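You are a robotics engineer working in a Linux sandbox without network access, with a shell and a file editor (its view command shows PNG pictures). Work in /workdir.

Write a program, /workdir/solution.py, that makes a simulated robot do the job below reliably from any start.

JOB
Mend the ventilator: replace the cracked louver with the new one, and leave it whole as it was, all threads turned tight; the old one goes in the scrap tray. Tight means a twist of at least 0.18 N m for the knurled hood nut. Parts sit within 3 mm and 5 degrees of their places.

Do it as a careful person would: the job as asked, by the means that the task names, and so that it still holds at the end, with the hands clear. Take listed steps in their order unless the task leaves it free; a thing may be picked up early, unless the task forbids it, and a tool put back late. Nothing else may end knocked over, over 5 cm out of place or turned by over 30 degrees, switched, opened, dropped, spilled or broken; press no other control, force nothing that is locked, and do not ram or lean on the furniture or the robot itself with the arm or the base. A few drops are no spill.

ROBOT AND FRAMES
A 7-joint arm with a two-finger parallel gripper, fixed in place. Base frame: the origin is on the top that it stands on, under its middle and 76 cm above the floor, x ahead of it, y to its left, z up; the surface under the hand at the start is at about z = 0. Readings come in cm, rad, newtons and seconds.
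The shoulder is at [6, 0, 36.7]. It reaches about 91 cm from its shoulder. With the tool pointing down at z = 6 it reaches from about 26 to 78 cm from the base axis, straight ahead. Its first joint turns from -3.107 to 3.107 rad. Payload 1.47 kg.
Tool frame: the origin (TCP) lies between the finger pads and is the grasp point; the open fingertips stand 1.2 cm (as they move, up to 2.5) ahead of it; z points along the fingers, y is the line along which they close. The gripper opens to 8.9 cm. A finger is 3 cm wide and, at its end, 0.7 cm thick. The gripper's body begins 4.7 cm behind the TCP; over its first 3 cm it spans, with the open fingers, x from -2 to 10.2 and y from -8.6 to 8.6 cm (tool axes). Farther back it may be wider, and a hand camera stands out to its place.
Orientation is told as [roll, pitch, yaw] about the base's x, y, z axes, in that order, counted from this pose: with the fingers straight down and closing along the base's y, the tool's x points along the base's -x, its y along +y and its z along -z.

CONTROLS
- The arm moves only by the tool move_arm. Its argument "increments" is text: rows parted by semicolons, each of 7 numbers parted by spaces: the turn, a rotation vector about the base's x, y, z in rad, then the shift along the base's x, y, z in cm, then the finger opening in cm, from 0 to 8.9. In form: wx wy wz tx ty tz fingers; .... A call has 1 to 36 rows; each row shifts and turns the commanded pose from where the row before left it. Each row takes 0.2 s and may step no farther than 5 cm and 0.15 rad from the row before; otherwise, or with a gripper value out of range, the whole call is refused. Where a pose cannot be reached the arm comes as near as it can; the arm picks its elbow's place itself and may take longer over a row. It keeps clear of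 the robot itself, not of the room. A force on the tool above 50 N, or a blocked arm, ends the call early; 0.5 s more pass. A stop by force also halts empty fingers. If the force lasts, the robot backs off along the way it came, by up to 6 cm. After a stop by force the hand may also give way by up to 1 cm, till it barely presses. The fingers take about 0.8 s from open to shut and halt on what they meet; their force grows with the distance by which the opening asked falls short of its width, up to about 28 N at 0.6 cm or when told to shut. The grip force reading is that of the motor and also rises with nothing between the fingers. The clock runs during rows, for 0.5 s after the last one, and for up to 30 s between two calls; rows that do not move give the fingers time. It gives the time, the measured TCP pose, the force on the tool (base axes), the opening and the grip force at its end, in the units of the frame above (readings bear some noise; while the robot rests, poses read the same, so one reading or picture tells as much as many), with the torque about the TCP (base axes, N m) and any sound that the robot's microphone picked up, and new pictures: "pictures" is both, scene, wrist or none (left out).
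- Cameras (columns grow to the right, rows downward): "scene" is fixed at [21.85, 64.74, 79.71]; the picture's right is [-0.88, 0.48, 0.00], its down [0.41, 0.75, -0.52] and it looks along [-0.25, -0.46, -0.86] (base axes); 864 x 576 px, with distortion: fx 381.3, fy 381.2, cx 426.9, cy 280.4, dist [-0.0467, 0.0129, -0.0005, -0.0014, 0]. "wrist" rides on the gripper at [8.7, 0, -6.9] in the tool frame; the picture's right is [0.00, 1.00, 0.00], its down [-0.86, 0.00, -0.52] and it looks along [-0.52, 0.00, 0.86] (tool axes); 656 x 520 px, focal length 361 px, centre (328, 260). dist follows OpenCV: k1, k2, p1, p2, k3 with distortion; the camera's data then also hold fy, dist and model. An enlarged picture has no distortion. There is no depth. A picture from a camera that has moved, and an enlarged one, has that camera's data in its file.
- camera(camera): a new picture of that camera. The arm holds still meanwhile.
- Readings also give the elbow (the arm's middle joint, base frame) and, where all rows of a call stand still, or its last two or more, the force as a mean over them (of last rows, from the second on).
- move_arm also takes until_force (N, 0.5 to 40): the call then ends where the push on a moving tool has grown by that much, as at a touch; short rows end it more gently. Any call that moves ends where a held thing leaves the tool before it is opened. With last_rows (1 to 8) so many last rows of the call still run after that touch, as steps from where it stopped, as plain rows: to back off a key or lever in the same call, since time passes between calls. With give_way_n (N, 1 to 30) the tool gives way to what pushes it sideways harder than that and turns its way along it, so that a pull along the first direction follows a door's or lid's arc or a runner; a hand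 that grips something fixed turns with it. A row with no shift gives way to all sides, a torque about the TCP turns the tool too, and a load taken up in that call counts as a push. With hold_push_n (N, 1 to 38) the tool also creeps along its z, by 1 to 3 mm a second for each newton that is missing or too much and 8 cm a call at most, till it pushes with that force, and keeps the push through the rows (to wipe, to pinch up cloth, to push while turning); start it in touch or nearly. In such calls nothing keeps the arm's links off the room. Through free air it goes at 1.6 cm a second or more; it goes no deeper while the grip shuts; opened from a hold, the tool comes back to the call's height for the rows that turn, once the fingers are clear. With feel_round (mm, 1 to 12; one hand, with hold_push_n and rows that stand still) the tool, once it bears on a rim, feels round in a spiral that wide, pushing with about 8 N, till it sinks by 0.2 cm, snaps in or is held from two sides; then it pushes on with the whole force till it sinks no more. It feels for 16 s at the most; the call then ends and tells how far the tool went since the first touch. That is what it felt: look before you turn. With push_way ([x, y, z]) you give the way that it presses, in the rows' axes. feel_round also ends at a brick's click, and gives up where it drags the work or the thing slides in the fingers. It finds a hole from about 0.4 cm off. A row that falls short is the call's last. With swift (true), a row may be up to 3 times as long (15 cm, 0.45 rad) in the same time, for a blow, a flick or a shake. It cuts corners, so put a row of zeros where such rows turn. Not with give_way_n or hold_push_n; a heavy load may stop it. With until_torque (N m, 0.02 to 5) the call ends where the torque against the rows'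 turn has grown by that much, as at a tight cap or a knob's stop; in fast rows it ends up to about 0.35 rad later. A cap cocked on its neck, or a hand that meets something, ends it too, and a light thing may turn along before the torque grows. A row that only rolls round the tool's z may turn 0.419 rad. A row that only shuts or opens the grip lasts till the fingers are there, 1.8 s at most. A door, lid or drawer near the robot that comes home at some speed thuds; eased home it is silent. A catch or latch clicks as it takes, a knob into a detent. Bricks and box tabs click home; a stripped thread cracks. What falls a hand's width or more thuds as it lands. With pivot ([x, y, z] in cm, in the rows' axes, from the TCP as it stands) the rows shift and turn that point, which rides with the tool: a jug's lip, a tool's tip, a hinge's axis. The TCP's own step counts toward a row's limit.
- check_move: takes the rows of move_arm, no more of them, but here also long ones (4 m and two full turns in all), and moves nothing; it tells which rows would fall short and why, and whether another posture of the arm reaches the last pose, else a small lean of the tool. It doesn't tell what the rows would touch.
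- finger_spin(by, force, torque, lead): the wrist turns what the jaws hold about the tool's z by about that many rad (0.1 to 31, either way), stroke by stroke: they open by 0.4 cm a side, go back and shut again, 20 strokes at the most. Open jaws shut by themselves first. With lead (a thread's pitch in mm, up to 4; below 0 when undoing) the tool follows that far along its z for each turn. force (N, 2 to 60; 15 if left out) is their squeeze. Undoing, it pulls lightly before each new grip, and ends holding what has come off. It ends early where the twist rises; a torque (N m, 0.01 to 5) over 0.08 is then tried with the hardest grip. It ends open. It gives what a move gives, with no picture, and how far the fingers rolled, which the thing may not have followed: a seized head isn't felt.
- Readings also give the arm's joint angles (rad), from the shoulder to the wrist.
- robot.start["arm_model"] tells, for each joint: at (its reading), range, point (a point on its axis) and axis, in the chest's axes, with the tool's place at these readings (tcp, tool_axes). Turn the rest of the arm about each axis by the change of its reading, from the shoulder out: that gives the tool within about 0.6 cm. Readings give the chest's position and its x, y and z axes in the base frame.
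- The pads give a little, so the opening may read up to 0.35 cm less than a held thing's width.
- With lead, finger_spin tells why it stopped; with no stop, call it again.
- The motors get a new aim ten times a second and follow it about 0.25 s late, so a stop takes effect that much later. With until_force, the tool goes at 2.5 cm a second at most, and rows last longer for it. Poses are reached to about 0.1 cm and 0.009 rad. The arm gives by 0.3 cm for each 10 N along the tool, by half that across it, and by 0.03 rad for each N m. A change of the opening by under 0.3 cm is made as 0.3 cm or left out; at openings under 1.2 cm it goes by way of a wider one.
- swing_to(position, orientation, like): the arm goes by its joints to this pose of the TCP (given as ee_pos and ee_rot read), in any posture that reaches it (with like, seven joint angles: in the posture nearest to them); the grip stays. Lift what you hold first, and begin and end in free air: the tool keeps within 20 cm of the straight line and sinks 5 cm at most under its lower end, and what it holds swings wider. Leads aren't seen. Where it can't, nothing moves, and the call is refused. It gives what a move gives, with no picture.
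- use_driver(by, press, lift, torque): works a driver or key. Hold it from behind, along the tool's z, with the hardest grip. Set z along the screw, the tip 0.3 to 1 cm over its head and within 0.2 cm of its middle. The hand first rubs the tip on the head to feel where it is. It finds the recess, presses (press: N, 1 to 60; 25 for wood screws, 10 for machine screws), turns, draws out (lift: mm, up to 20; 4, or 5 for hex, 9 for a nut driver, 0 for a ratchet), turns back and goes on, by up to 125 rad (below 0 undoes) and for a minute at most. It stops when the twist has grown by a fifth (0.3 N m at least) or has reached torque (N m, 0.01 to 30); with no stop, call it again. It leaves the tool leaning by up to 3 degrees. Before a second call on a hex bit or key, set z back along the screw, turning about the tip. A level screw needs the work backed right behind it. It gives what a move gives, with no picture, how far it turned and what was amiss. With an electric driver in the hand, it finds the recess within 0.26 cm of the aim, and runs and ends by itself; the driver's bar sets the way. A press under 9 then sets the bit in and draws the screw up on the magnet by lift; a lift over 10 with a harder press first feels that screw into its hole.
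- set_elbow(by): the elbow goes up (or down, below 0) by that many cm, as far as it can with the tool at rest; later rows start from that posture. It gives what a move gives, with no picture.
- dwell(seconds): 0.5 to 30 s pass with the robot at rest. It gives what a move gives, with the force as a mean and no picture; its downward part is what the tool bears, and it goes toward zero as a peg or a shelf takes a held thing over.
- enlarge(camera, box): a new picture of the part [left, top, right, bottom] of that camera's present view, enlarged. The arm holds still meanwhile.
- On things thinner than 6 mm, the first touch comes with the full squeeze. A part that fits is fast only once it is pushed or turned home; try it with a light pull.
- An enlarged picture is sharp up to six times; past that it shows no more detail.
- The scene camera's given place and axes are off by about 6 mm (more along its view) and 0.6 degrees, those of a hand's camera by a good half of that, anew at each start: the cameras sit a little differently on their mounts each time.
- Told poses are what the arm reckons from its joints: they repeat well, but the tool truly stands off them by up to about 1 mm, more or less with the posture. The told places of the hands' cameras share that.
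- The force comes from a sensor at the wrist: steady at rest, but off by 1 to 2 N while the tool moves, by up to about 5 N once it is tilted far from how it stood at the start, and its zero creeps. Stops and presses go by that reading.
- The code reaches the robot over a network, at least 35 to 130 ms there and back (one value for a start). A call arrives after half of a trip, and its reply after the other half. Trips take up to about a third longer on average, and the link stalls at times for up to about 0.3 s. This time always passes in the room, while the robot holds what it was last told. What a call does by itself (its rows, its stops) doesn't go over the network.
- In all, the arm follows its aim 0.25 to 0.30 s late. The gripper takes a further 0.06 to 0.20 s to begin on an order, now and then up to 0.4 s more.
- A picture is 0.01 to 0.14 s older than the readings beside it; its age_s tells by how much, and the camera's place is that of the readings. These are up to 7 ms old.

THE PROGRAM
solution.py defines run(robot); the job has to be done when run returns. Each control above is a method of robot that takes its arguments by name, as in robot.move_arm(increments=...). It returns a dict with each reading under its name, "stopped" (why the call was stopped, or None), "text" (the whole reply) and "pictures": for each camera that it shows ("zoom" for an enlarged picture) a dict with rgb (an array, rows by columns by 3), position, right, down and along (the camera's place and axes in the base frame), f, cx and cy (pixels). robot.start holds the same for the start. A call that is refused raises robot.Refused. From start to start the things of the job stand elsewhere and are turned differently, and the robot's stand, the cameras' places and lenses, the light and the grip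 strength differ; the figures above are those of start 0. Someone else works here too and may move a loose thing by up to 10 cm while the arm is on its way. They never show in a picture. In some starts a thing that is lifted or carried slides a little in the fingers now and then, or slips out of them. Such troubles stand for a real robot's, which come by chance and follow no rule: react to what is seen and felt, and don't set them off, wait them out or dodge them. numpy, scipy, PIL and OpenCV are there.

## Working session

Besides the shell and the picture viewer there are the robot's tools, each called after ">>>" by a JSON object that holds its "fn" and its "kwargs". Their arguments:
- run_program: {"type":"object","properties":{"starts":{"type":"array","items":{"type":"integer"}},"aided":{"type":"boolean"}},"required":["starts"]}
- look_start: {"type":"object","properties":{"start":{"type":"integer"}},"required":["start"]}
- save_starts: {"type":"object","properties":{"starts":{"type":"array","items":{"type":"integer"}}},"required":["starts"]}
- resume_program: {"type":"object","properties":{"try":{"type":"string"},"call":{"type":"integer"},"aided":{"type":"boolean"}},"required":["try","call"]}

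Start 0 reads:
clock: 0.0
ee_pos: [33.6, 31.76, 44.22]
ee_rot: [-0.002, 0.0, 0.0]
ft_force: [0.1, 0.2, 0.2]
wrist_torque: [-0.03, 0.02, 0.0]
opening: 8.88
finger_force: 0.0
joint angles: [0.724, -0.195, 0.117, 1.918, 0.023, 1.419, -2.307]
elbow: [5.2, 0.1, 66.5]
chest position: [-0.02, -0.0, 36.69]
chest axes: [[1.0, 0.0, 0.0], [0.0, 1.0, 0.0], [0.0, 0.0, 1.0]]
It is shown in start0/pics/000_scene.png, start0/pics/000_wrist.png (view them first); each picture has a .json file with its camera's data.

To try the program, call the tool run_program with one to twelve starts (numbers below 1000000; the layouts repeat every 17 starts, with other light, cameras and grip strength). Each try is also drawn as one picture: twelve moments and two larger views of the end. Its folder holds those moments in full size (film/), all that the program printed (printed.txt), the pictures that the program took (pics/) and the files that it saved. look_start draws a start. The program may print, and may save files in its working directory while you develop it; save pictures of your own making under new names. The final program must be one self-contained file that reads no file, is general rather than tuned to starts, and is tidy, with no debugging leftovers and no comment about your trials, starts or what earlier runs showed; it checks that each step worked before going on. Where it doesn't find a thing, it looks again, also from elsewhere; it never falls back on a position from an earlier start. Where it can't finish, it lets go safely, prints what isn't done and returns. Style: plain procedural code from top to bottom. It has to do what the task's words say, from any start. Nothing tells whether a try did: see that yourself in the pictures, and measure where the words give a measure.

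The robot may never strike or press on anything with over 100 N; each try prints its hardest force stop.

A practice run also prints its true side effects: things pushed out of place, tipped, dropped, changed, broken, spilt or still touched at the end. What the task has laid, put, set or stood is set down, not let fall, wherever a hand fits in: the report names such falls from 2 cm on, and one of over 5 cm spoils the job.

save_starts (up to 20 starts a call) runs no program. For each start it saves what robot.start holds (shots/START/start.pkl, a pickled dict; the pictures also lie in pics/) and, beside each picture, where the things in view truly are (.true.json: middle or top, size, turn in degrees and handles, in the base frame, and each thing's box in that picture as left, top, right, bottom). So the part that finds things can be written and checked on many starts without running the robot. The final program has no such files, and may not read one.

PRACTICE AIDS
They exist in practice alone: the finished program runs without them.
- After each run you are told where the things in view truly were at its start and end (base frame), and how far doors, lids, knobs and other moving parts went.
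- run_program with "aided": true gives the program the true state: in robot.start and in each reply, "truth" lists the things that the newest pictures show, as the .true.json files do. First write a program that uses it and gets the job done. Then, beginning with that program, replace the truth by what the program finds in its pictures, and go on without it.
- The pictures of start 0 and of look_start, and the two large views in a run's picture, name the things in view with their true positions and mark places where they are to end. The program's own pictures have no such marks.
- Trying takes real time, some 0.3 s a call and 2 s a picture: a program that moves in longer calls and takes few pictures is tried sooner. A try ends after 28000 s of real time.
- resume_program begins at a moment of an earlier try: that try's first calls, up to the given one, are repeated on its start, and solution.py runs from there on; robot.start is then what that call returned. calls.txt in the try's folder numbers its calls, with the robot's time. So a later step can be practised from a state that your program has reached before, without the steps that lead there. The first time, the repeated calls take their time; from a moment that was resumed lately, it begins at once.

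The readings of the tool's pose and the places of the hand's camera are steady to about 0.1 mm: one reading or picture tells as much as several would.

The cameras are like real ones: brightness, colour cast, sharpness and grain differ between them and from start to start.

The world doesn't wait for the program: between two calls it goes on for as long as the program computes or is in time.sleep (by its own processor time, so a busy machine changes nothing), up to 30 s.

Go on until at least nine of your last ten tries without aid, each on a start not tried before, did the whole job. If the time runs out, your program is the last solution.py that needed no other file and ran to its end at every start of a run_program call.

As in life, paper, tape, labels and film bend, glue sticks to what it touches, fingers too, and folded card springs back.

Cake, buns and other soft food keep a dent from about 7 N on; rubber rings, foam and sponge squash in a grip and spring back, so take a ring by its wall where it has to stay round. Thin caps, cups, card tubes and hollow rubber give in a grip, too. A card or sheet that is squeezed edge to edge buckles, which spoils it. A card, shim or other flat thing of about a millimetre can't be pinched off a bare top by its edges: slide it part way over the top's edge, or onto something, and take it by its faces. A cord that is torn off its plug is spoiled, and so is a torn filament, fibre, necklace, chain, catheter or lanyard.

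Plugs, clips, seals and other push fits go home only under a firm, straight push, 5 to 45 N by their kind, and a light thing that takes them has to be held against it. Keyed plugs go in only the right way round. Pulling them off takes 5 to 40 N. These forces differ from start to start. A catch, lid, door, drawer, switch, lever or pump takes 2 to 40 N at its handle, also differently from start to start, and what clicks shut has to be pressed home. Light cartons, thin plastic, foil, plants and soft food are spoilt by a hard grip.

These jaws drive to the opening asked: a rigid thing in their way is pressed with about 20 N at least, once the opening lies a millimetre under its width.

```bash
cd /workdir; ls -laR . | head -50; cat start0/pics/*.json; nproc; free -g; python3 --version; pip list 2>/dev/null | head -50
```

```text
.:
total 16
drwxr-xr-x  4 agent agent 4096 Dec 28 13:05 .
drwxr-xr-x 22 root  root  4096 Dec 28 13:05 ..
drwxr-xr-x  2 agent agent 4096 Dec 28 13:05 pics
drwxr-xr-x  3 agent agent 4096 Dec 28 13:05 start0

./pics:
total 8
drwxr-xr-x 2 agent agent 4096 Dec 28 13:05 .
drwxr-xr-x 4 agent agent 4096 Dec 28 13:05 ..

./start0:
total 12
drwxr-xr-x 3 agent agent 4096 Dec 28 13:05 .
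drwxr-xr-x 4 agent agent 4096 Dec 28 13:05 ..
drwxr-xr-x 2 agent agent 4096 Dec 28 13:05 pics

./start0/pics:
total 1136
drwxr-xr-x 2 agent agent   4096 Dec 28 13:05 .
drwxr-xr-x 3 agent agent   4096 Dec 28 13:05 ..
-rw-r--r-- 1 agent agent    274 Jan  1  1970 000_scene.json
-rw-r--r-- 1 agent agent 694106 Jan  1  1970 000_scene.png
-rw-r--r-- 1 agent agent    194 Jan  1  1970 000_wrist.json
-rw-r--r-- 1 agent agent 449749 Jan  1  1970 000_wrist.png
{"position": [21.85, 64.74, 79.71], "right": [-0.8799, 0.4752, 0.0], "down": [0.4067, 0.7529, -0.5175], "along": [-0.2459, -0.4553, -0.8557], "f": 381.3, "cx": 426.9, "cy": 280.4, "fy": 381.2, "dist": [-0.0467, 0.0129, -0.0005, -0.0014, 0], "model": "radial", "age_s": 0.05}{"position": [24.94, 31.68, 51.11], "right": [-0.0015, 1.0, -0.0023], "down": [0.8556, 0.0025, 0.5177], "along": [0.5177, -0.0011, -0.8556], "f": 361.0, "cx": 328.0, "cy": 260.0, "age_s": 0.051}2
               total        used        free      shared  buff/cache   available
Mem:               3           0           3           0           0           3
Swap:              0           0           0
Python 3.13.15
```

View /workdir/start0/pics/000_scene.png

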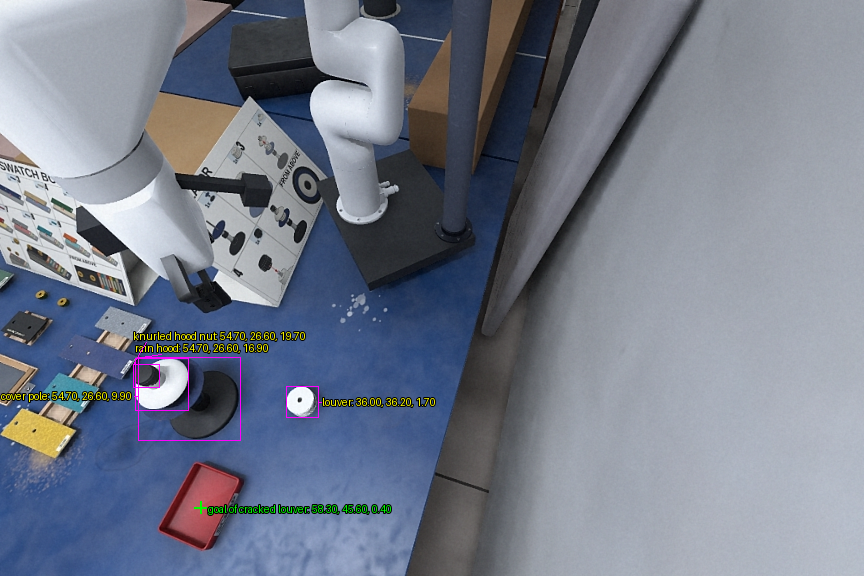

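View /workdir/start0/pics/000_wrist.png

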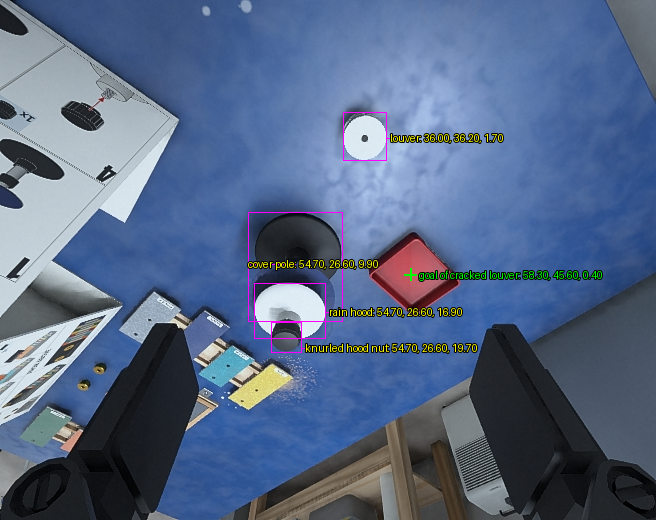

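>>> {"fn": "save_starts", "kwargs": {"starts": [0,1,2,3,4,5,6,7,8,9,10,11,12,13,14,15,16]}}

```text
shots/0: start.pkl, pics/000_scene.true.json, pics/000_wrist.true.json
shots/1: start.pkl, pics/000_scene.true.json, pics/000_wrist.true.json
shots/2: start.pkl, pics/000_scene.true.json, pics/000_wrist.true.json
shots/3: start.pkl, pics/000_scene.true.json, pics/000_wrist.true.json
shots/4: start.pkl, pics/000_scene.true.json, pics/000_wrist.true.json
shots/5: start.pkl, pics/000_scene.true.json, pics/000_wrist.true.json
shots/6: start.pkl, pics/000_scene.true.json, pics/000_wrist.true.json
shots/7: start.pkl, pics/000_scene.true.json, pics/000_wrist.true.json
shots/8: start.pkl, pics/000_scene.true.json, pics/000_wrist.true.json
shots/9: start.pkl, pics/000_scene.true.json, pics/000_wrist.true.json
shots/10: start.pkl, pics/000_scene.true.json, pics/000_wrist.true.json
shots/11: start.pkl, pics/000_scene.true.json, pics/000_wrist.true.json
shots/12: start.pkl, pics/000_scene.true.json, pics/000_wrist.true.json
shots/13: start.pkl, pics/000_scene.true.json, pics/000_wrist.true.json
shots/14: start.pkl, pics/000_scene.true.json, pics/000_wrist.true.json
shots/15: start.pkl, pics/000_scene.true.json, pics/000_wrist.true.json
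shots/16: start.pkl, pics/000_scene.true.json, pics/000_wrist.true.json
```

```bash
cd /workdir; ls -R shots | head -30; cat shots/0/pics/*.true.json; python3 -c "
import pickle
d=pickle.load(open('shots/0/start.pkl','rb'))
for k,v in d.items():
    if k!='pictures': print(k, v)
for k,v in d['pictures'].items():
    print(k,{a:b for a,b in v.items() if a!='rgb'})
"; python3 -c "import cv2,scipy,numpy;print(cv2.__version__,scipy.__version__,numpy.__version__)"
```

```text
shots:
0
1
10
11
12
13
14
15
16
2
3
4
5
6
7
8
9

shots/0:
pics
start.pkl

shots/0/pics:
000_scene.json
000_scene.png
000_scene.true.json
000_wrist.json
000_wrist.png
000_wrist.true.json
{"time_s": 0.0, "things": [{"name": "cover pole", "centre": [54.7, 26.6, 9.9], "size": [14.0, 14.0, 19.7], "yaw": -140.0, "tilt": 0, "foot_top_z": [0.0, 19.7], "box": [138, 357, 240, 440]}, {"name": "louver", "centre": [36.0, 36.2, 1.7], "size": [5.4, 5.4, 3.4], "yaw": -143.0, "tilt": 0, "foot_top_z": [0.0, 3.4], "box": [286, 386, 318, 417]}, {"name": "rain hood", "centre": [54.7, 26.6, 16.9], "size": [9.0, 9.0, 3.2], "yaw": -140.0, "tilt": 0, "foot_top_z": [15.3, 18.5], "box": [135, 358, 188, 410]}, {"name": "knurled hood nut", "centre": [54.7, 26.6, 19.7], "size": [3.4, 3.4, 2.4], "yaw": -140.0, "tilt": 0, "foot_top_z": [18.5, 20.8], "box": [133, 364, 159, 387]}, {"name": "scrap tray", "top": [58.3, 45.6, 0.4], "size": [10.8, 8.8], "yaw": -135.0}]}{"time_s": 0.0, "things": [{"name": "cover pole", "centre": [54.7, 26.6, 9.9], "size": [14.0, 14.0, 19.7], "yaw": -140.0, "tilt": 0, "foot_top_z": [0.0, 19.7], "box": [248, 212, 342, 321]}, {"name": "louver", "centre": [36.0, 36.2, 1.7], "size": [5.4, 5.4, 3.4], "yaw": -143.0, "tilt": 0, "foot_top_z": [0.0, 3.4], "box": [343, 112, 386, 160]}, {"name": "rain hood", "centre":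 [54.7, 26.6, 16.9], "size": [9.0, 9.0, 3.2], "yaw": -140.0, "tilt": 0, "foot_top_z": [15.3, 18.5], "box": [254, 283, 325, 338]}, {"name": "knurled hood nut", "centre": [54.7, 26.6, 19.7], "size": [3.4, 3.4, 2.4], "yaw": -140.0, "tilt": 0, "foot_top_z": [18.5, 20.8], "box": [271, 322, 301, 352]}, {"name": "scrap tray", "top": [58.3, 45.6, 0.4], "size": [10.8, 8.8], "yaw": -135.0}]}stopped None
text clock: 0.0
ee_pos: [33.6, 31.76, 44.22]
ee_rot: [-0.002, 0.0, 0.0]
ft_force: [0.1, 0.2, 0.2]
wrist_torque: [-0.03, 0.02, 0.0]
opening: 8.88
finger_force: 0.0
joint angles: [0.724, -0.195, 0.117, 1.918, 0.023, 1.419, -2.307]
elbow: [5.2, 0.1, 66.5]
chest position: [-0.02, -0.0, 36.69]
chest axes: [[1.0, 0.0, 0.0], [0.0, 1.0, 0.0], [0.0, 0.0, 1.0]]
clock 0.0
ee_pos [33.6, 31.76, 44.22]
ee_rot [-0.002, 0.0, 0.0]
ft_force [0.1, 0.2, 0.2]
wrist_torque [-0.03, 0.02, 0.0]
opening 8.88
finger_force 0.0
joint angles [0.724, -0.195, 0.117, 1.918, 0.023, 1.419, -2.307]
elbow [5.2, 0.1, 66.5]
chest position [-0.02, -0.0, 36.69]
chest axes [[1.0, 0.0, 0.0], [0.0, 1.0, 0.0], [0.0, 0.0, 1.0]]
arm_model {'at': [0.72484, -0.19618, 0.11624, 1.91812, 0.02217, 1.41983, -2.3068], 'range': [[-3.05433, 3.05433], [-2.02458, 2.05949], [-3.05433, 3.05433], [-0.05236, 3.15905], [-3.05433, 3.05433], [-1.65806, 3.10669], [-3.05433, 3.05433]], 'point': [[6.0, 0.0, 0.0], [6.0, 0.0, 0.0], [1.73, -3.79, 28.74], [5.15, 0.06, 29.76], [28.52, 26.16, 32.21], [28.52, 26.16, 32.21], [33.61, 31.78, 22.5]], 'axis': [[0.0, 0.0, 1.0], [-0.663, 0.7486, 0.0], [-0.1459, -0.1292, 0.9808], [-0.7438, 0.668, -0.0226], [0.663, 0.733, -0.1519], [-0.7417, 0.6707, -0.0007], [-0.0005, -0.0016, -1.0]], 'slides': [False, False, False, False, False, False, False], 'tcp': [33.6, 31.76, 7.52], 'tool_axes': [[-1.0, -0.0008, 0.0005], [-0.0008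, 1.0, -0.0016], [-0.0005, -0.0016, -1.0]]}
scene {'position': array([21.85, 64.74, 79.71]), 'right': array([-0.8799,  0.4752,  0.    ]), 'down': array([ 0.4067,  0.7529, -0.5175]), 'along': array([-0.2459, -0.4553, -0.8557]), 'f': 381.3, 'cx': 426.9, 'cy': 280.4, 'fy': 381.2, 'dist': array([-0.0467,  0.0129, -0.0005, -0.0014,  0.    ]), 'model': 'radial', 'age_s': 0.05}
wrist {'position': array([24.94, 31.68, 51.11]), 'right': array([-0.0015,  1.    , -0.0023]), 'down': array([0.8556, 0.0025, 0.5177]), 'along': array([ 0.5177, -0.0011, -0.8556]), 'f': 361.0, 'cx': 328.0, 'cy': 260.0, 'age_s': 0.051}
4.12.0 1.16.1 2.3.5
```

```bash
cd /workdir; python3 -c "
import pickle,json,numpy as np
for s in range(17):
    d=pickle.load(open(f'shots/{s}/start.pkl','rb'))
    print(s,d['ee_pos'],d['ee_rot'],d['pictures']['scene']['position'],d['pictures']['scene']['rgb'].shape,round(d['pictures']['scene']['f']),d['pictures']['wrist']['f'],d['pictures']['wrist']['rgb'].shape, d['chest position'], d['joint angles'])
    seen={}
    for c in ['scene','wrist']:
        for t in json.load(open(f'shots/{s}/pics/000_{c}.true.json'))['things']:
            seen.setdefault(t['name'],[t,[]])[1].append(c[0])
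    for n,(t,c) in seen.items():
        print('    ',n,c,t.get('centre',t.get('top')),t['size'],t['yaw'],t.get('foot_top_z'))
"
python3 -c "
import cv2,numpy as np
for c in ['scene','wrist']:
  for k in range(3):
    ims=[cv2.imread(f'shots/{s}/pics/000_{c}.png') for s in range(k*6,min(17,k*6+6))]
    ims=[cv2.resize(i,(656,int(656*i.shape[0]/i.shape[1]))) for i in ims]
    ims=[cv2.resize(i,(656,ims[0].shape[0])) for i in ims]
    while len(ims)<6: ims.append(ims[0]*0)
    cv2.imwrite(f'/tmp/m_{c}{k}.jpg',np.vstack([np.hstack(ims[:3]),np.hstack(ims[3:])]))
"
```

```text
0 [33.6, 31.76, 44.22] [-0.002, 0.0, 0.0] [21.85 64.74 79.71] (576, 864, 3) 381 361.0 (520, 656, 3) [-0.02, -0.0, 36.69] [0.724, -0.195, 0.117, 1.918, 0.023, 1.419, -2.307]
     cover pole ['s', 'w'] [54.7, 26.6, 9.9] [14.0, 14.0, 19.7] -140.0 [0.0, 19.7]
     louver ['s', 'w'] [36.0, 36.2, 1.7] [5.4, 5.4, 3.4] -143.0 [0.0, 3.4]
     rain hood ['s', 'w'] [54.7, 26.6, 16.9] [9.0, 9.0, 3.2] -140.0 [15.3, 18.5]
     knurled hood nut ['s', 'w'] [54.7, 26.6, 19.7] [3.4, 3.4, 2.4] -140.0 [18.5, 20.8]
     scrap tray ['s', 'w'] [58.3, 45.6, 0.4] [10.8, 8.8] -135.0 None
1 [19.89, -36.35, 38.03] [0.0, 0.0, -0.002] [  3.57 -86.47  96.55] (576, 864, 3) 713 361.0 (520, 656, 3) [-0.0, 0.02, 36.7] [-1.295, -0.3, 0.079, 2.192, 0.024, 1.248, 1.915]
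     cover pole ['s', 'w'] [33.8, -35.3, 9.9] [14.0, 14.0, 19.7] 15.0 [0.0, 19.7]
     louver ['s', 'w'] [57.0, -50.6, 1.7] [5.4, 5.4, 3.4] 139.0 [0.0, 3.4]
     rain hood ['s', 'w'] [33.8, -35.3, 16.9] [9.0, 9.0, 3.2] 15.0 [15.3, 18.5]
     knurled hood nut ['s', 'w'] [33.8, -35.3, 19.7] [3.4, 3.4, 2.4] 15.0 [18.5, 20.8]
     scrap tray ['s', 's', 'w', 'w'] [16.5, -41.0, 0.4] [10.8, 8.8] 0.0 None
2 [31.89, 19.9, 44.95] [0.0, 0.0, -0.002] [46.81 94.81 81.05] (576, 864, 3) 659 361.0 (520, 656, 3) [-0.01, 0.01, 36.71] [0.901, -0.522, -0.178, 2.166, -0.089, 1.491, -2.388]
     cover pole ['s', 'w'] [52.9, 24.8, 9.9] [14.0, 14.0, 19.7] -130.0 [0.0, 19.7]
     louver ['s', 'w'] [47.4, 40.0, 1.7] [5.4, 5.4, 3.4] -58.0 [0.0, 3.4]
     rain hood ['s', 'w'] [52.9, 24.8, 16.9] [9.0, 9.0, 3.2] -130.0 [15.3, 18.5]
     knurled hood nut ['s', 'w'] [52.9, 24.8, 19.7] [3.4, 3.4, 2.4] -130.0 [18.5, 20.8]
     cracked louver ['s', 'w'] [52.9, 24.8, 14.2] [5.4, 5.4, 3.4] -130.0 [12.5, 15.9]
     scrap tray ['s', 'w'] [58.3, 45.6, 0.4] [10.8, 8.8] -135.0 None
3 [31.15, 21.47, 45.08] [-0.004, -0.004, 0.003] [53.24 88.01 83.56] (576, 864, 3) 733 361.0 (520, 656, 3) [-0.02, 0.01, 36.72] [0.829, -0.499, -0.087, 2.154, -0.047, 1.485, -2.389]
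     cover pole ['s', 'w'] [45.0, 25.2, 9.9] [14.0, 14.0, 19.7] -126.0 [0.0, 19.7]
     louver ['s', 'w'] [25.8, 17.6, 1.7] [5.4, 5.4, 3.4] -16.0 [0.0, 3.4]
     rain hood ['s', 'w'] [45.0, 25.2, 16.9] [9.0, 9.0, 3.2] -126.0 [15.3, 18.5]
     knurled hood nut ['s', 'w'] [45.0, 25.2, 19.7] [3.4, 3.4, 2.4] -126.0 [18.5, 20.8]
     cracked louver ['s', 'w'] [45.0, 25.2, 14.2] [5.4, 5.4, 3.4] -126.0 [12.5, 15.9]
     scrap tray ['s', 'w'] [61.9, 35.0, 0.4] [10.8, 8.8] -135.0 None
4 [39.14, 1.16, 40.55] [0.0, 0.0, -0.002] [56.29 80.95 72.79] (576, 864, 3) 603 361.0 (520, 656, 3) [0.0, 0.01, 36.7] [1.436, -1.042, -0.855, 2.22, -0.719, 1.719, -2.356]
     cover pole ['s', 'w'] [56.0, 9.5, 9.9] [14.0, 14.0, 19.7] -114.0 [0.0, 19.7]
     louver ['s', 'w'] [45.3, 19.0, 1.7] [5.4, 5.4, 3.4] 111.0 [0.0, 3.4]
     rain hood ['s', 'w'] [56.0, 9.5, 16.9] [9.0, 9.0, 3.2] -114.0 [15.3, 18.5]
     knurled hood nut ['s', 'w'] [56.0, 9.5, 19.7] [3.4, 3.4, 2.4] -114.0 [18.5, 20.8]
     cracked louver ['s', 'w'] [56.0, 9.5, 14.2] [5.4, 5.4, 3.4] -114.0 [12.5, 15.9]
     scrap tray ['s', 'w'] [58.3, 31.5, 0.4] [10.8, 8.8] -135.0 None
     cover pole leaflet ['s', 'w'] [28.5, -22.0, 13.3] [42.0, 19.3, 26.5] -142.0 [0.0, 26.5]
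5 [39.15, 1.51, 37.82] [0.0, 0.0, 0.0] [ 88.22 109.67  88.85] (576, 864, 3) 671 361.0 (520, 656, 3) [-0.02, 0.01, 36.72] [1.248, -0.892, -0.848, 2.314, -0.625, 1.525, -2.478]
     cover pole ['s', 'w'] [41.7, 33.3, 9.9] [14.0, 14.0, 19.7] 78.0 [0.0, 19.7]
     louver ['s', 'w'] [53.2, 50.5, 1.7] [5.4, 5.4, 3.4] 1.0 [0.0, 3.4]
     rain hood ['s', 'w'] [41.7, 33.3, 16.9] [9.0, 9.0, 3.2] 78.0 [15.3, 18.5]
     knurled hood nut ['s', 'w'] [41.7, 33.3, 19.7] [3.4, 3.4, 2.4] 78.0 [18.5, 20.8]
     cracked louver ['s', 'w'] [41.7, 33.3, 14.2] [5.4, 5.4, 3.4] 78.0 [12.5, 15.9]
     scrap tray ['s', 's', 'w', 'w'] [51.0, 16.5, 0.4] [10.8, 8.8] 90.0 None
6 [38.25, 15.9, 39.63] [0.002, -0.002, -0.002] [22.38 64.77 63.84] (576, 864, 3) 443 361.0 (520, 656, 3) [0.0, 0.02, 36.72] [1.108, -0.483, -0.527, 2.234, -0.243, 1.34, -2.45]
     cover pole ['s', 'w'] [48.2, 26.2, 9.9] [14.0, 14.0, 19.7] -139.0 [0.0, 19.7]
     louver ['s', 'w'] [32.4, 35.8, 1.7] [5.4, 5.4, 3.4] 49.0 [0.0, 3.4]
     rain hood ['s', 'w'] [48.2, 26.2, 16.9] [9.0, 9.0, 3.2] -139.0 [15.3, 18.5]
     knurled hood nut ['s', 'w'] [48.2, 26.2, 19.7] [3.4, 3.4, 2.4] -139.0 [18.5, 20.8]
     cracked louver ['s', 'w'] [48.2, 26.2, 14.2] [5.4, 5.4, 3.4] -139.0 [12.5, 15.9]
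     scrap tray ['s', 'w'] [58.3, 38.5, 0.4] [10.8, 8.8] -135.0 None
     cover pole leaflet ['s', 'w'] [35.9, -7.4, 13.3] [42.0, 19.3, 26.5] -121.0 [0.0, 26.5]
7 [39.88, 10.05, 45.63] [-0.003, 0.0, 0.002] [99.66 21.36 87.35] (576, 864, 3) 669 361.0 (520, 656, 3) [-0.01, -0.01, 36.71] [1.457, -0.7, -0.784, 2.044, -0.475, 1.63, -2.367]
     cover pole ['s', 'w'] [54.5, -7.8, 9.9] [14.0, 14.0, 19.7] 164.0 [0.0, 19.7]
     louver ['s', 'w'] [59.2, -29.3, 1.7] [5.4, 5.4, 3.4] -30.0 [0.0, 3.4]
     rain hood ['s', 'w'] [54.5, -7.8, 16.9] [9.0, 9.0, 3.2] 164.0 [15.3, 18.5]
     knurled hood nut ['s', 'w'] [54.5, -7.8, 19.7] [3.4, 3.4, 2.4] 164.0 [18.5, 20.8]
     scrap tray ['s', 'w'] [73.5, -19.0, 0.4] [10.8, 8.8] 180.0 None
8 [1.76, 35.9, 44.65] [0.0, 0.0, 0.002] [21.94 64.75 79.68] (576, 864, 3) 383 361.0 (520, 656, 3) [0.01, -0.0, 36.69] [1.552, -0.398, 0.108, 2.086, 0.042, 1.45, -1.496]
     cover pole ['s', 'w'] [9.3, 50.1, 9.9] [14.0, 14.0, 19.7] -99.0 [0.0, 19.7]
     louver ['s', 'w'] [22.7, 47.7, 1.7] [5.4, 5.4, 3.4] -22.0 [0.0, 3.4]
     rain hood ['s', 'w'] [9.3, 50.1, 16.9] [9.0, 9.0, 3.2] -99.0 [15.3, 18.5]
     knurled hood nut ['s', 'w'] [9.3, 50.1, 19.7] [3.4, 3.4, 2.4] -99.0 [18.5, 20.8]
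     scrap tray ['s', 'w'] [14.0, 68.5, 0.4] [10.8, 8.8] -90.0 None
9 [41.25, 26.78, 42.2] [0.0, 0.0, -0.005] [22.14 64.73 79.72] (576, 864, 3) 475 361.0 (520, 656, 3) [-0.01, 0.0, 36.71] [0.541, -0.126, 0.101, 1.906, 0.014, 1.361, -2.499]
     cover pole ['s', 'w'] [45.7, 23.2, 9.9] [14.0, 14.0, 19.7] -110.0 [0.0, 19.7]
     louver ['s', 'w'] [23.8, 35.0, 1.7] [5.4, 5.4, 3.4] -109.0 [0.0, 3.4]
     rain hood ['s', 'w'] [45.7, 23.2, 16.9] [9.0, 9.0, 3.2] -110.0 [15.3, 18.5]
     knurled hood nut ['s', 'w'] [45.7, 23.2, 19.7] [3.4, 3.4, 2.4] -110.0 [18.5, 20.8]
     scrap tray ['s', 'w'] [54.8, 42.1, 0.4] [10.8, 8.8] -135.0 None
10 [27.71, -25.41, 38.97] [0.0, -0.002, 0.0] [ 39.96 -64.68  79.72] (576, 864, 3) 396 361.0 (520, 656, 3) [-0.0, -0.0, 36.71] [-0.991, -0.497, 0.103, 2.327, 0.051, 1.311, 2.229]
     cover pole ['s', 'w'] [52.3, -17.8, 9.9] [14.0, 14.0, 19.7] 179.0 [0.0, 19.7]
     louver ['s', 'w'] [48.8, 10.4, 1.7] [5.4, 5.4, 3.4] 41.0 [0.0, 3.4]
     rain hood ['s', 'w'] [52.3, -17.8, 16.9] [9.0, 9.0, 3.2] 179.0 [15.3, 18.5]
     knurled hood nut ['s', 'w'] [52.3, -17.8, 19.7] [3.4, 3.4, 2.4] 179.0 [18.5, 20.8]
     cracked louver ['s', 'w'] [52.3, -17.8, 14.2] [5.4, 5.4, 3.4] 179.0 [12.5, 15.9]
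     scrap tray ['s', 'w'] [68.5, -14.0, 0.4] [10.8, 8.8] -180.0 None
     cover pole leaflet ['s', 'w'] [20.6, -27.2, 13.3] [42.0, 19.3, 26.5] -166.0 [0.0, 26.5]
11 [44.5, -12.63, 36.46] [0.0, -0.002, 0.0] [-85.68 -71.09 113.33] (576, 864, 3) 758 361.0 (520, 656, 3) [-0.01, -0.01, 36.72] [-0.761, -0.26, 0.403, 2.182, 0.11, 1.201, 2.731]
     cover pole ['s', 'w'] [53.2, 16.3, 9.9] [14.0, 14.0, 19.7] -120.0 [0.0, 19.7]
     louver ['s', 'w'] [27.0, 21.9, 1.7] [5.4, 5.4, 3.4] -7.0 [0.0, 3.4]
     rain hood ['s', 'w'] [53.2, 16.3, 16.9] [9.0, 9.0, 3.2] -120.0 [15.3, 18.5]
     knurled hood nut ['s', 'w'] [53.2, 16.3, 19.7] [3.4, 3.4, 2.4] -120.0 [18.5, 20.8]
     cracked louver ['s', 'w'] [53.2, 16.3, 14.2] [5.4, 5.4, 3.4] -120.0 [12.5, 15.9]
     scrap tray ['s', 'w'] [61.9, 35.0, 0.4] [10.8, 8.8] -135.0 None
     cover pole leaflet ['s', 'w'] [33.5, -21.3, 13.3] [42.0, 19.3, 26.5] -121.0 [0.0, 26.5]
     grey canvas swatch ['s', 'w'] [71.6, -11.2, 1.5] [12.0, 5.5, 0.4] 135.0 [1.3, 1.7]
12 [39.65, 33.18, 36.82] [0.0, -0.002, 0.0] [  5.11 -49.57  79.84] (576, 864, 3) 350 361.0 (520, 656, 3) [0.02, 0.02, 36.71] [0.66, -0.016, 0.119, 1.939, 0.002, 1.216, -2.365]
     cover pole ['s', 'w'] [49.3, 21.9, 9.9] [14.0, 14.0, 19.7] -120.0 [0.0, 19.7]
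     louver ['s', 'w'] [28.1, 21.6, 1.7] [5.4, 5.4, 3.4] -66.0 [0.0, 3.4]
     rain hood ['s', 'w'] [49.3, 21.9, 16.9] [9.0, 9.0, 3.2] -120.0 [15.3, 18.5]
     knurled hood nut ['s', 'w'] [49.3, 21.9, 19.7] [3.4, 3.4, 2.4] -120.0 [18.5, 20.8]
     cracked louver ['s', 'w'] [49.3, 21.9, 14.2] [5.4, 5.4, 3.4] -120.0 [12.5, 15.9]
     scrap tray ['s', 's', 'w', 'w'] [54.8, 42.1, 0.4] [10.8, 8.8] -135.0 None
13 [12.9, 46.86, 45.54] [0.0, 0.0, -0.002] [47.73 99.57 86.46] (576, 864, 3) 704 361.0 (520, 656, 3) [0.0, -0.01, 36.69] [1.321, -0.012, 0.103, 1.688, 0.002, 1.466, -1.717]
     cover pole ['s', 'w'] [44.4, 27.8, 9.9] [14.0, 14.0, 19.7] -105.0 [0.0, 19.7]
     louver ['s', 'w'] [24.4, 38.9, 1.7] [5.4, 5.4, 3.4] 22.0 [0.0, 3.4]
     rain hood ['s', 'w'] [44.4, 27.8, 16.9] [9.0, 9.0, 3.2] -105.0 [15.3, 18.5]
     knurled hood nut ['s', 'w'] [44.4, 27.8, 19.7] [3.4, 3.4, 2.4] -105.0 [18.5, 20.8]
     cracked louver ['s', 'w'] [44.4, 27.8, 14.2] [5.4, 5.4, 3.4] -105.0 [12.5, 15.9]
     scrap tray ['s', 'w'] [58.3, 45.6, 0.4] [10.8, 8.8] -135.0 None
14 [12.52, 44.09, 43.17] [0.0, 0.0, -0.002] [47.41 98.97 82.16] (576, 864, 3) 701 361.0 (520, 656, 3) [-0.01, 0.0, 36.71] [1.311, -0.113, 0.106, 1.866, 0.012, 1.391, -1.728]
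     cover pole ['s', 'w'] [45.4, 34.9, 9.9] [14.0, 14.0, 19.7] -144.0 [0.0, 19.7]
     louver ['s', 'w'] [31.5, 24.6, 1.7] [5.4, 5.4, 3.4] -180.0 [0.0, 3.4]
     rain hood ['s', 'w'] [45.4, 34.9, 16.9] [9.0, 9.0, 3.2] -144.0 [15.3, 18.5]
     knurled hood nut ['s', 'w'] [45.4, 34.9, 19.7] [3.4, 3.4, 2.4] -144.0 [18.5, 20.8]
     cracked louver ['s', 'w'] [45.4, 34.9, 14.2] [5.4, 5.4, 3.4] -144.0 [12.5, 15.9]
     scrap tray ['s', 'w'] [58.3, 45.6, 0.4] [10.8, 8.8] -135.0 None
15 [38.55, 7.16, 46.41] [0.0, 0.0, 0.0] [ 22.32 -49.59  63.95] (576, 864, 3) 426 361.0 (520, 656, 3) [0.01, 0.01, 36.73] [1.382, -0.773, -0.733, 2.07, -0.489, 1.684, -2.393]
     cover pole ['s', 'w'] [41.6, 33.2, 9.9] [14.0, 14.0, 19.7] -136.0 [0.0, 19.7]
     louver ['s', 'w'] [23.2, 38.4, 1.7] [5.4, 5.4, 3.4] 145.0 [0.0, 3.4]
     rain hood ['s', 'w'] [41.6, 33.2, 16.9] [9.0, 9.0, 3.2] -136.0 [15.3, 18.5]
     knurled hood nut ['s', 'w'] [41.6, 33.2, 19.7] [3.4, 3.4, 2.4] -136.0 [18.5, 20.8]
     cracked louver ['s', 'w'] [41.6, 33.2, 14.2] [5.4, 5.4, 3.4] -136.0 [12.5, 15.9]
     scrap tray ['s', 'w'] [58.3, 45.6, 0.4] [10.8, 8.8] -135.0 None
     cover pole leaflet ['s', 'w'] [36.4, -0.7, 13.3] [42.0, 19.3, 26.5] -130.0 [0.0, 26.5]
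16 [40.54, -2.94, 36.19] [-0.002, -0.002, 0.0] [70.09 90.58 71.18] (576, 864, 3) 633 361.0 (520, 656, 3) [0.01, 0.0, 36.7] [1.288, -1.005, -0.953, 2.3, -0.761, 1.578, -2.506]
     cover pole ['s', 'w'] [51.1, 29.5, 9.9] [14.0, 14.0, 19.7] -118.0 [0.0, 19.7]
     louver ['s', 'w'] [35.3, 24.2, 1.7] [5.4, 5.4, 3.4] -139.0 [0.0, 3.4]
     rain hood ['s', 'w'] [51.1, 29.5, 16.9] [9.0, 9.0, 3.2] -118.0 [15.3, 18.5]
     knurled hood nut ['s', 'w'] [51.1, 29.5, 19.7] [3.4, 3.4, 2.4] -118.0 [18.5, 20.8]
     cracked louver ['s', 'w'] [51.1, 29.5, 14.2] [5.4, 5.4, 3.4] -118.0 [12.5, 15.9]
     scrap tray ['s', 'w'] [58.3, 45.6, 0.4] [10.8, 8.8] -135.0 None
     cover pole leaflet ['s', 'w'] [31.8, -9.3, 13.3] [42.0, 19.3, 26.5] -147.0 [0.0, 26.5]
     grey canvas swatch ['s', 'w'] [68.0, -0.6, 1.5] [12.0, 5.5, 0.4] 135.0 [1.3, 1.7]
```

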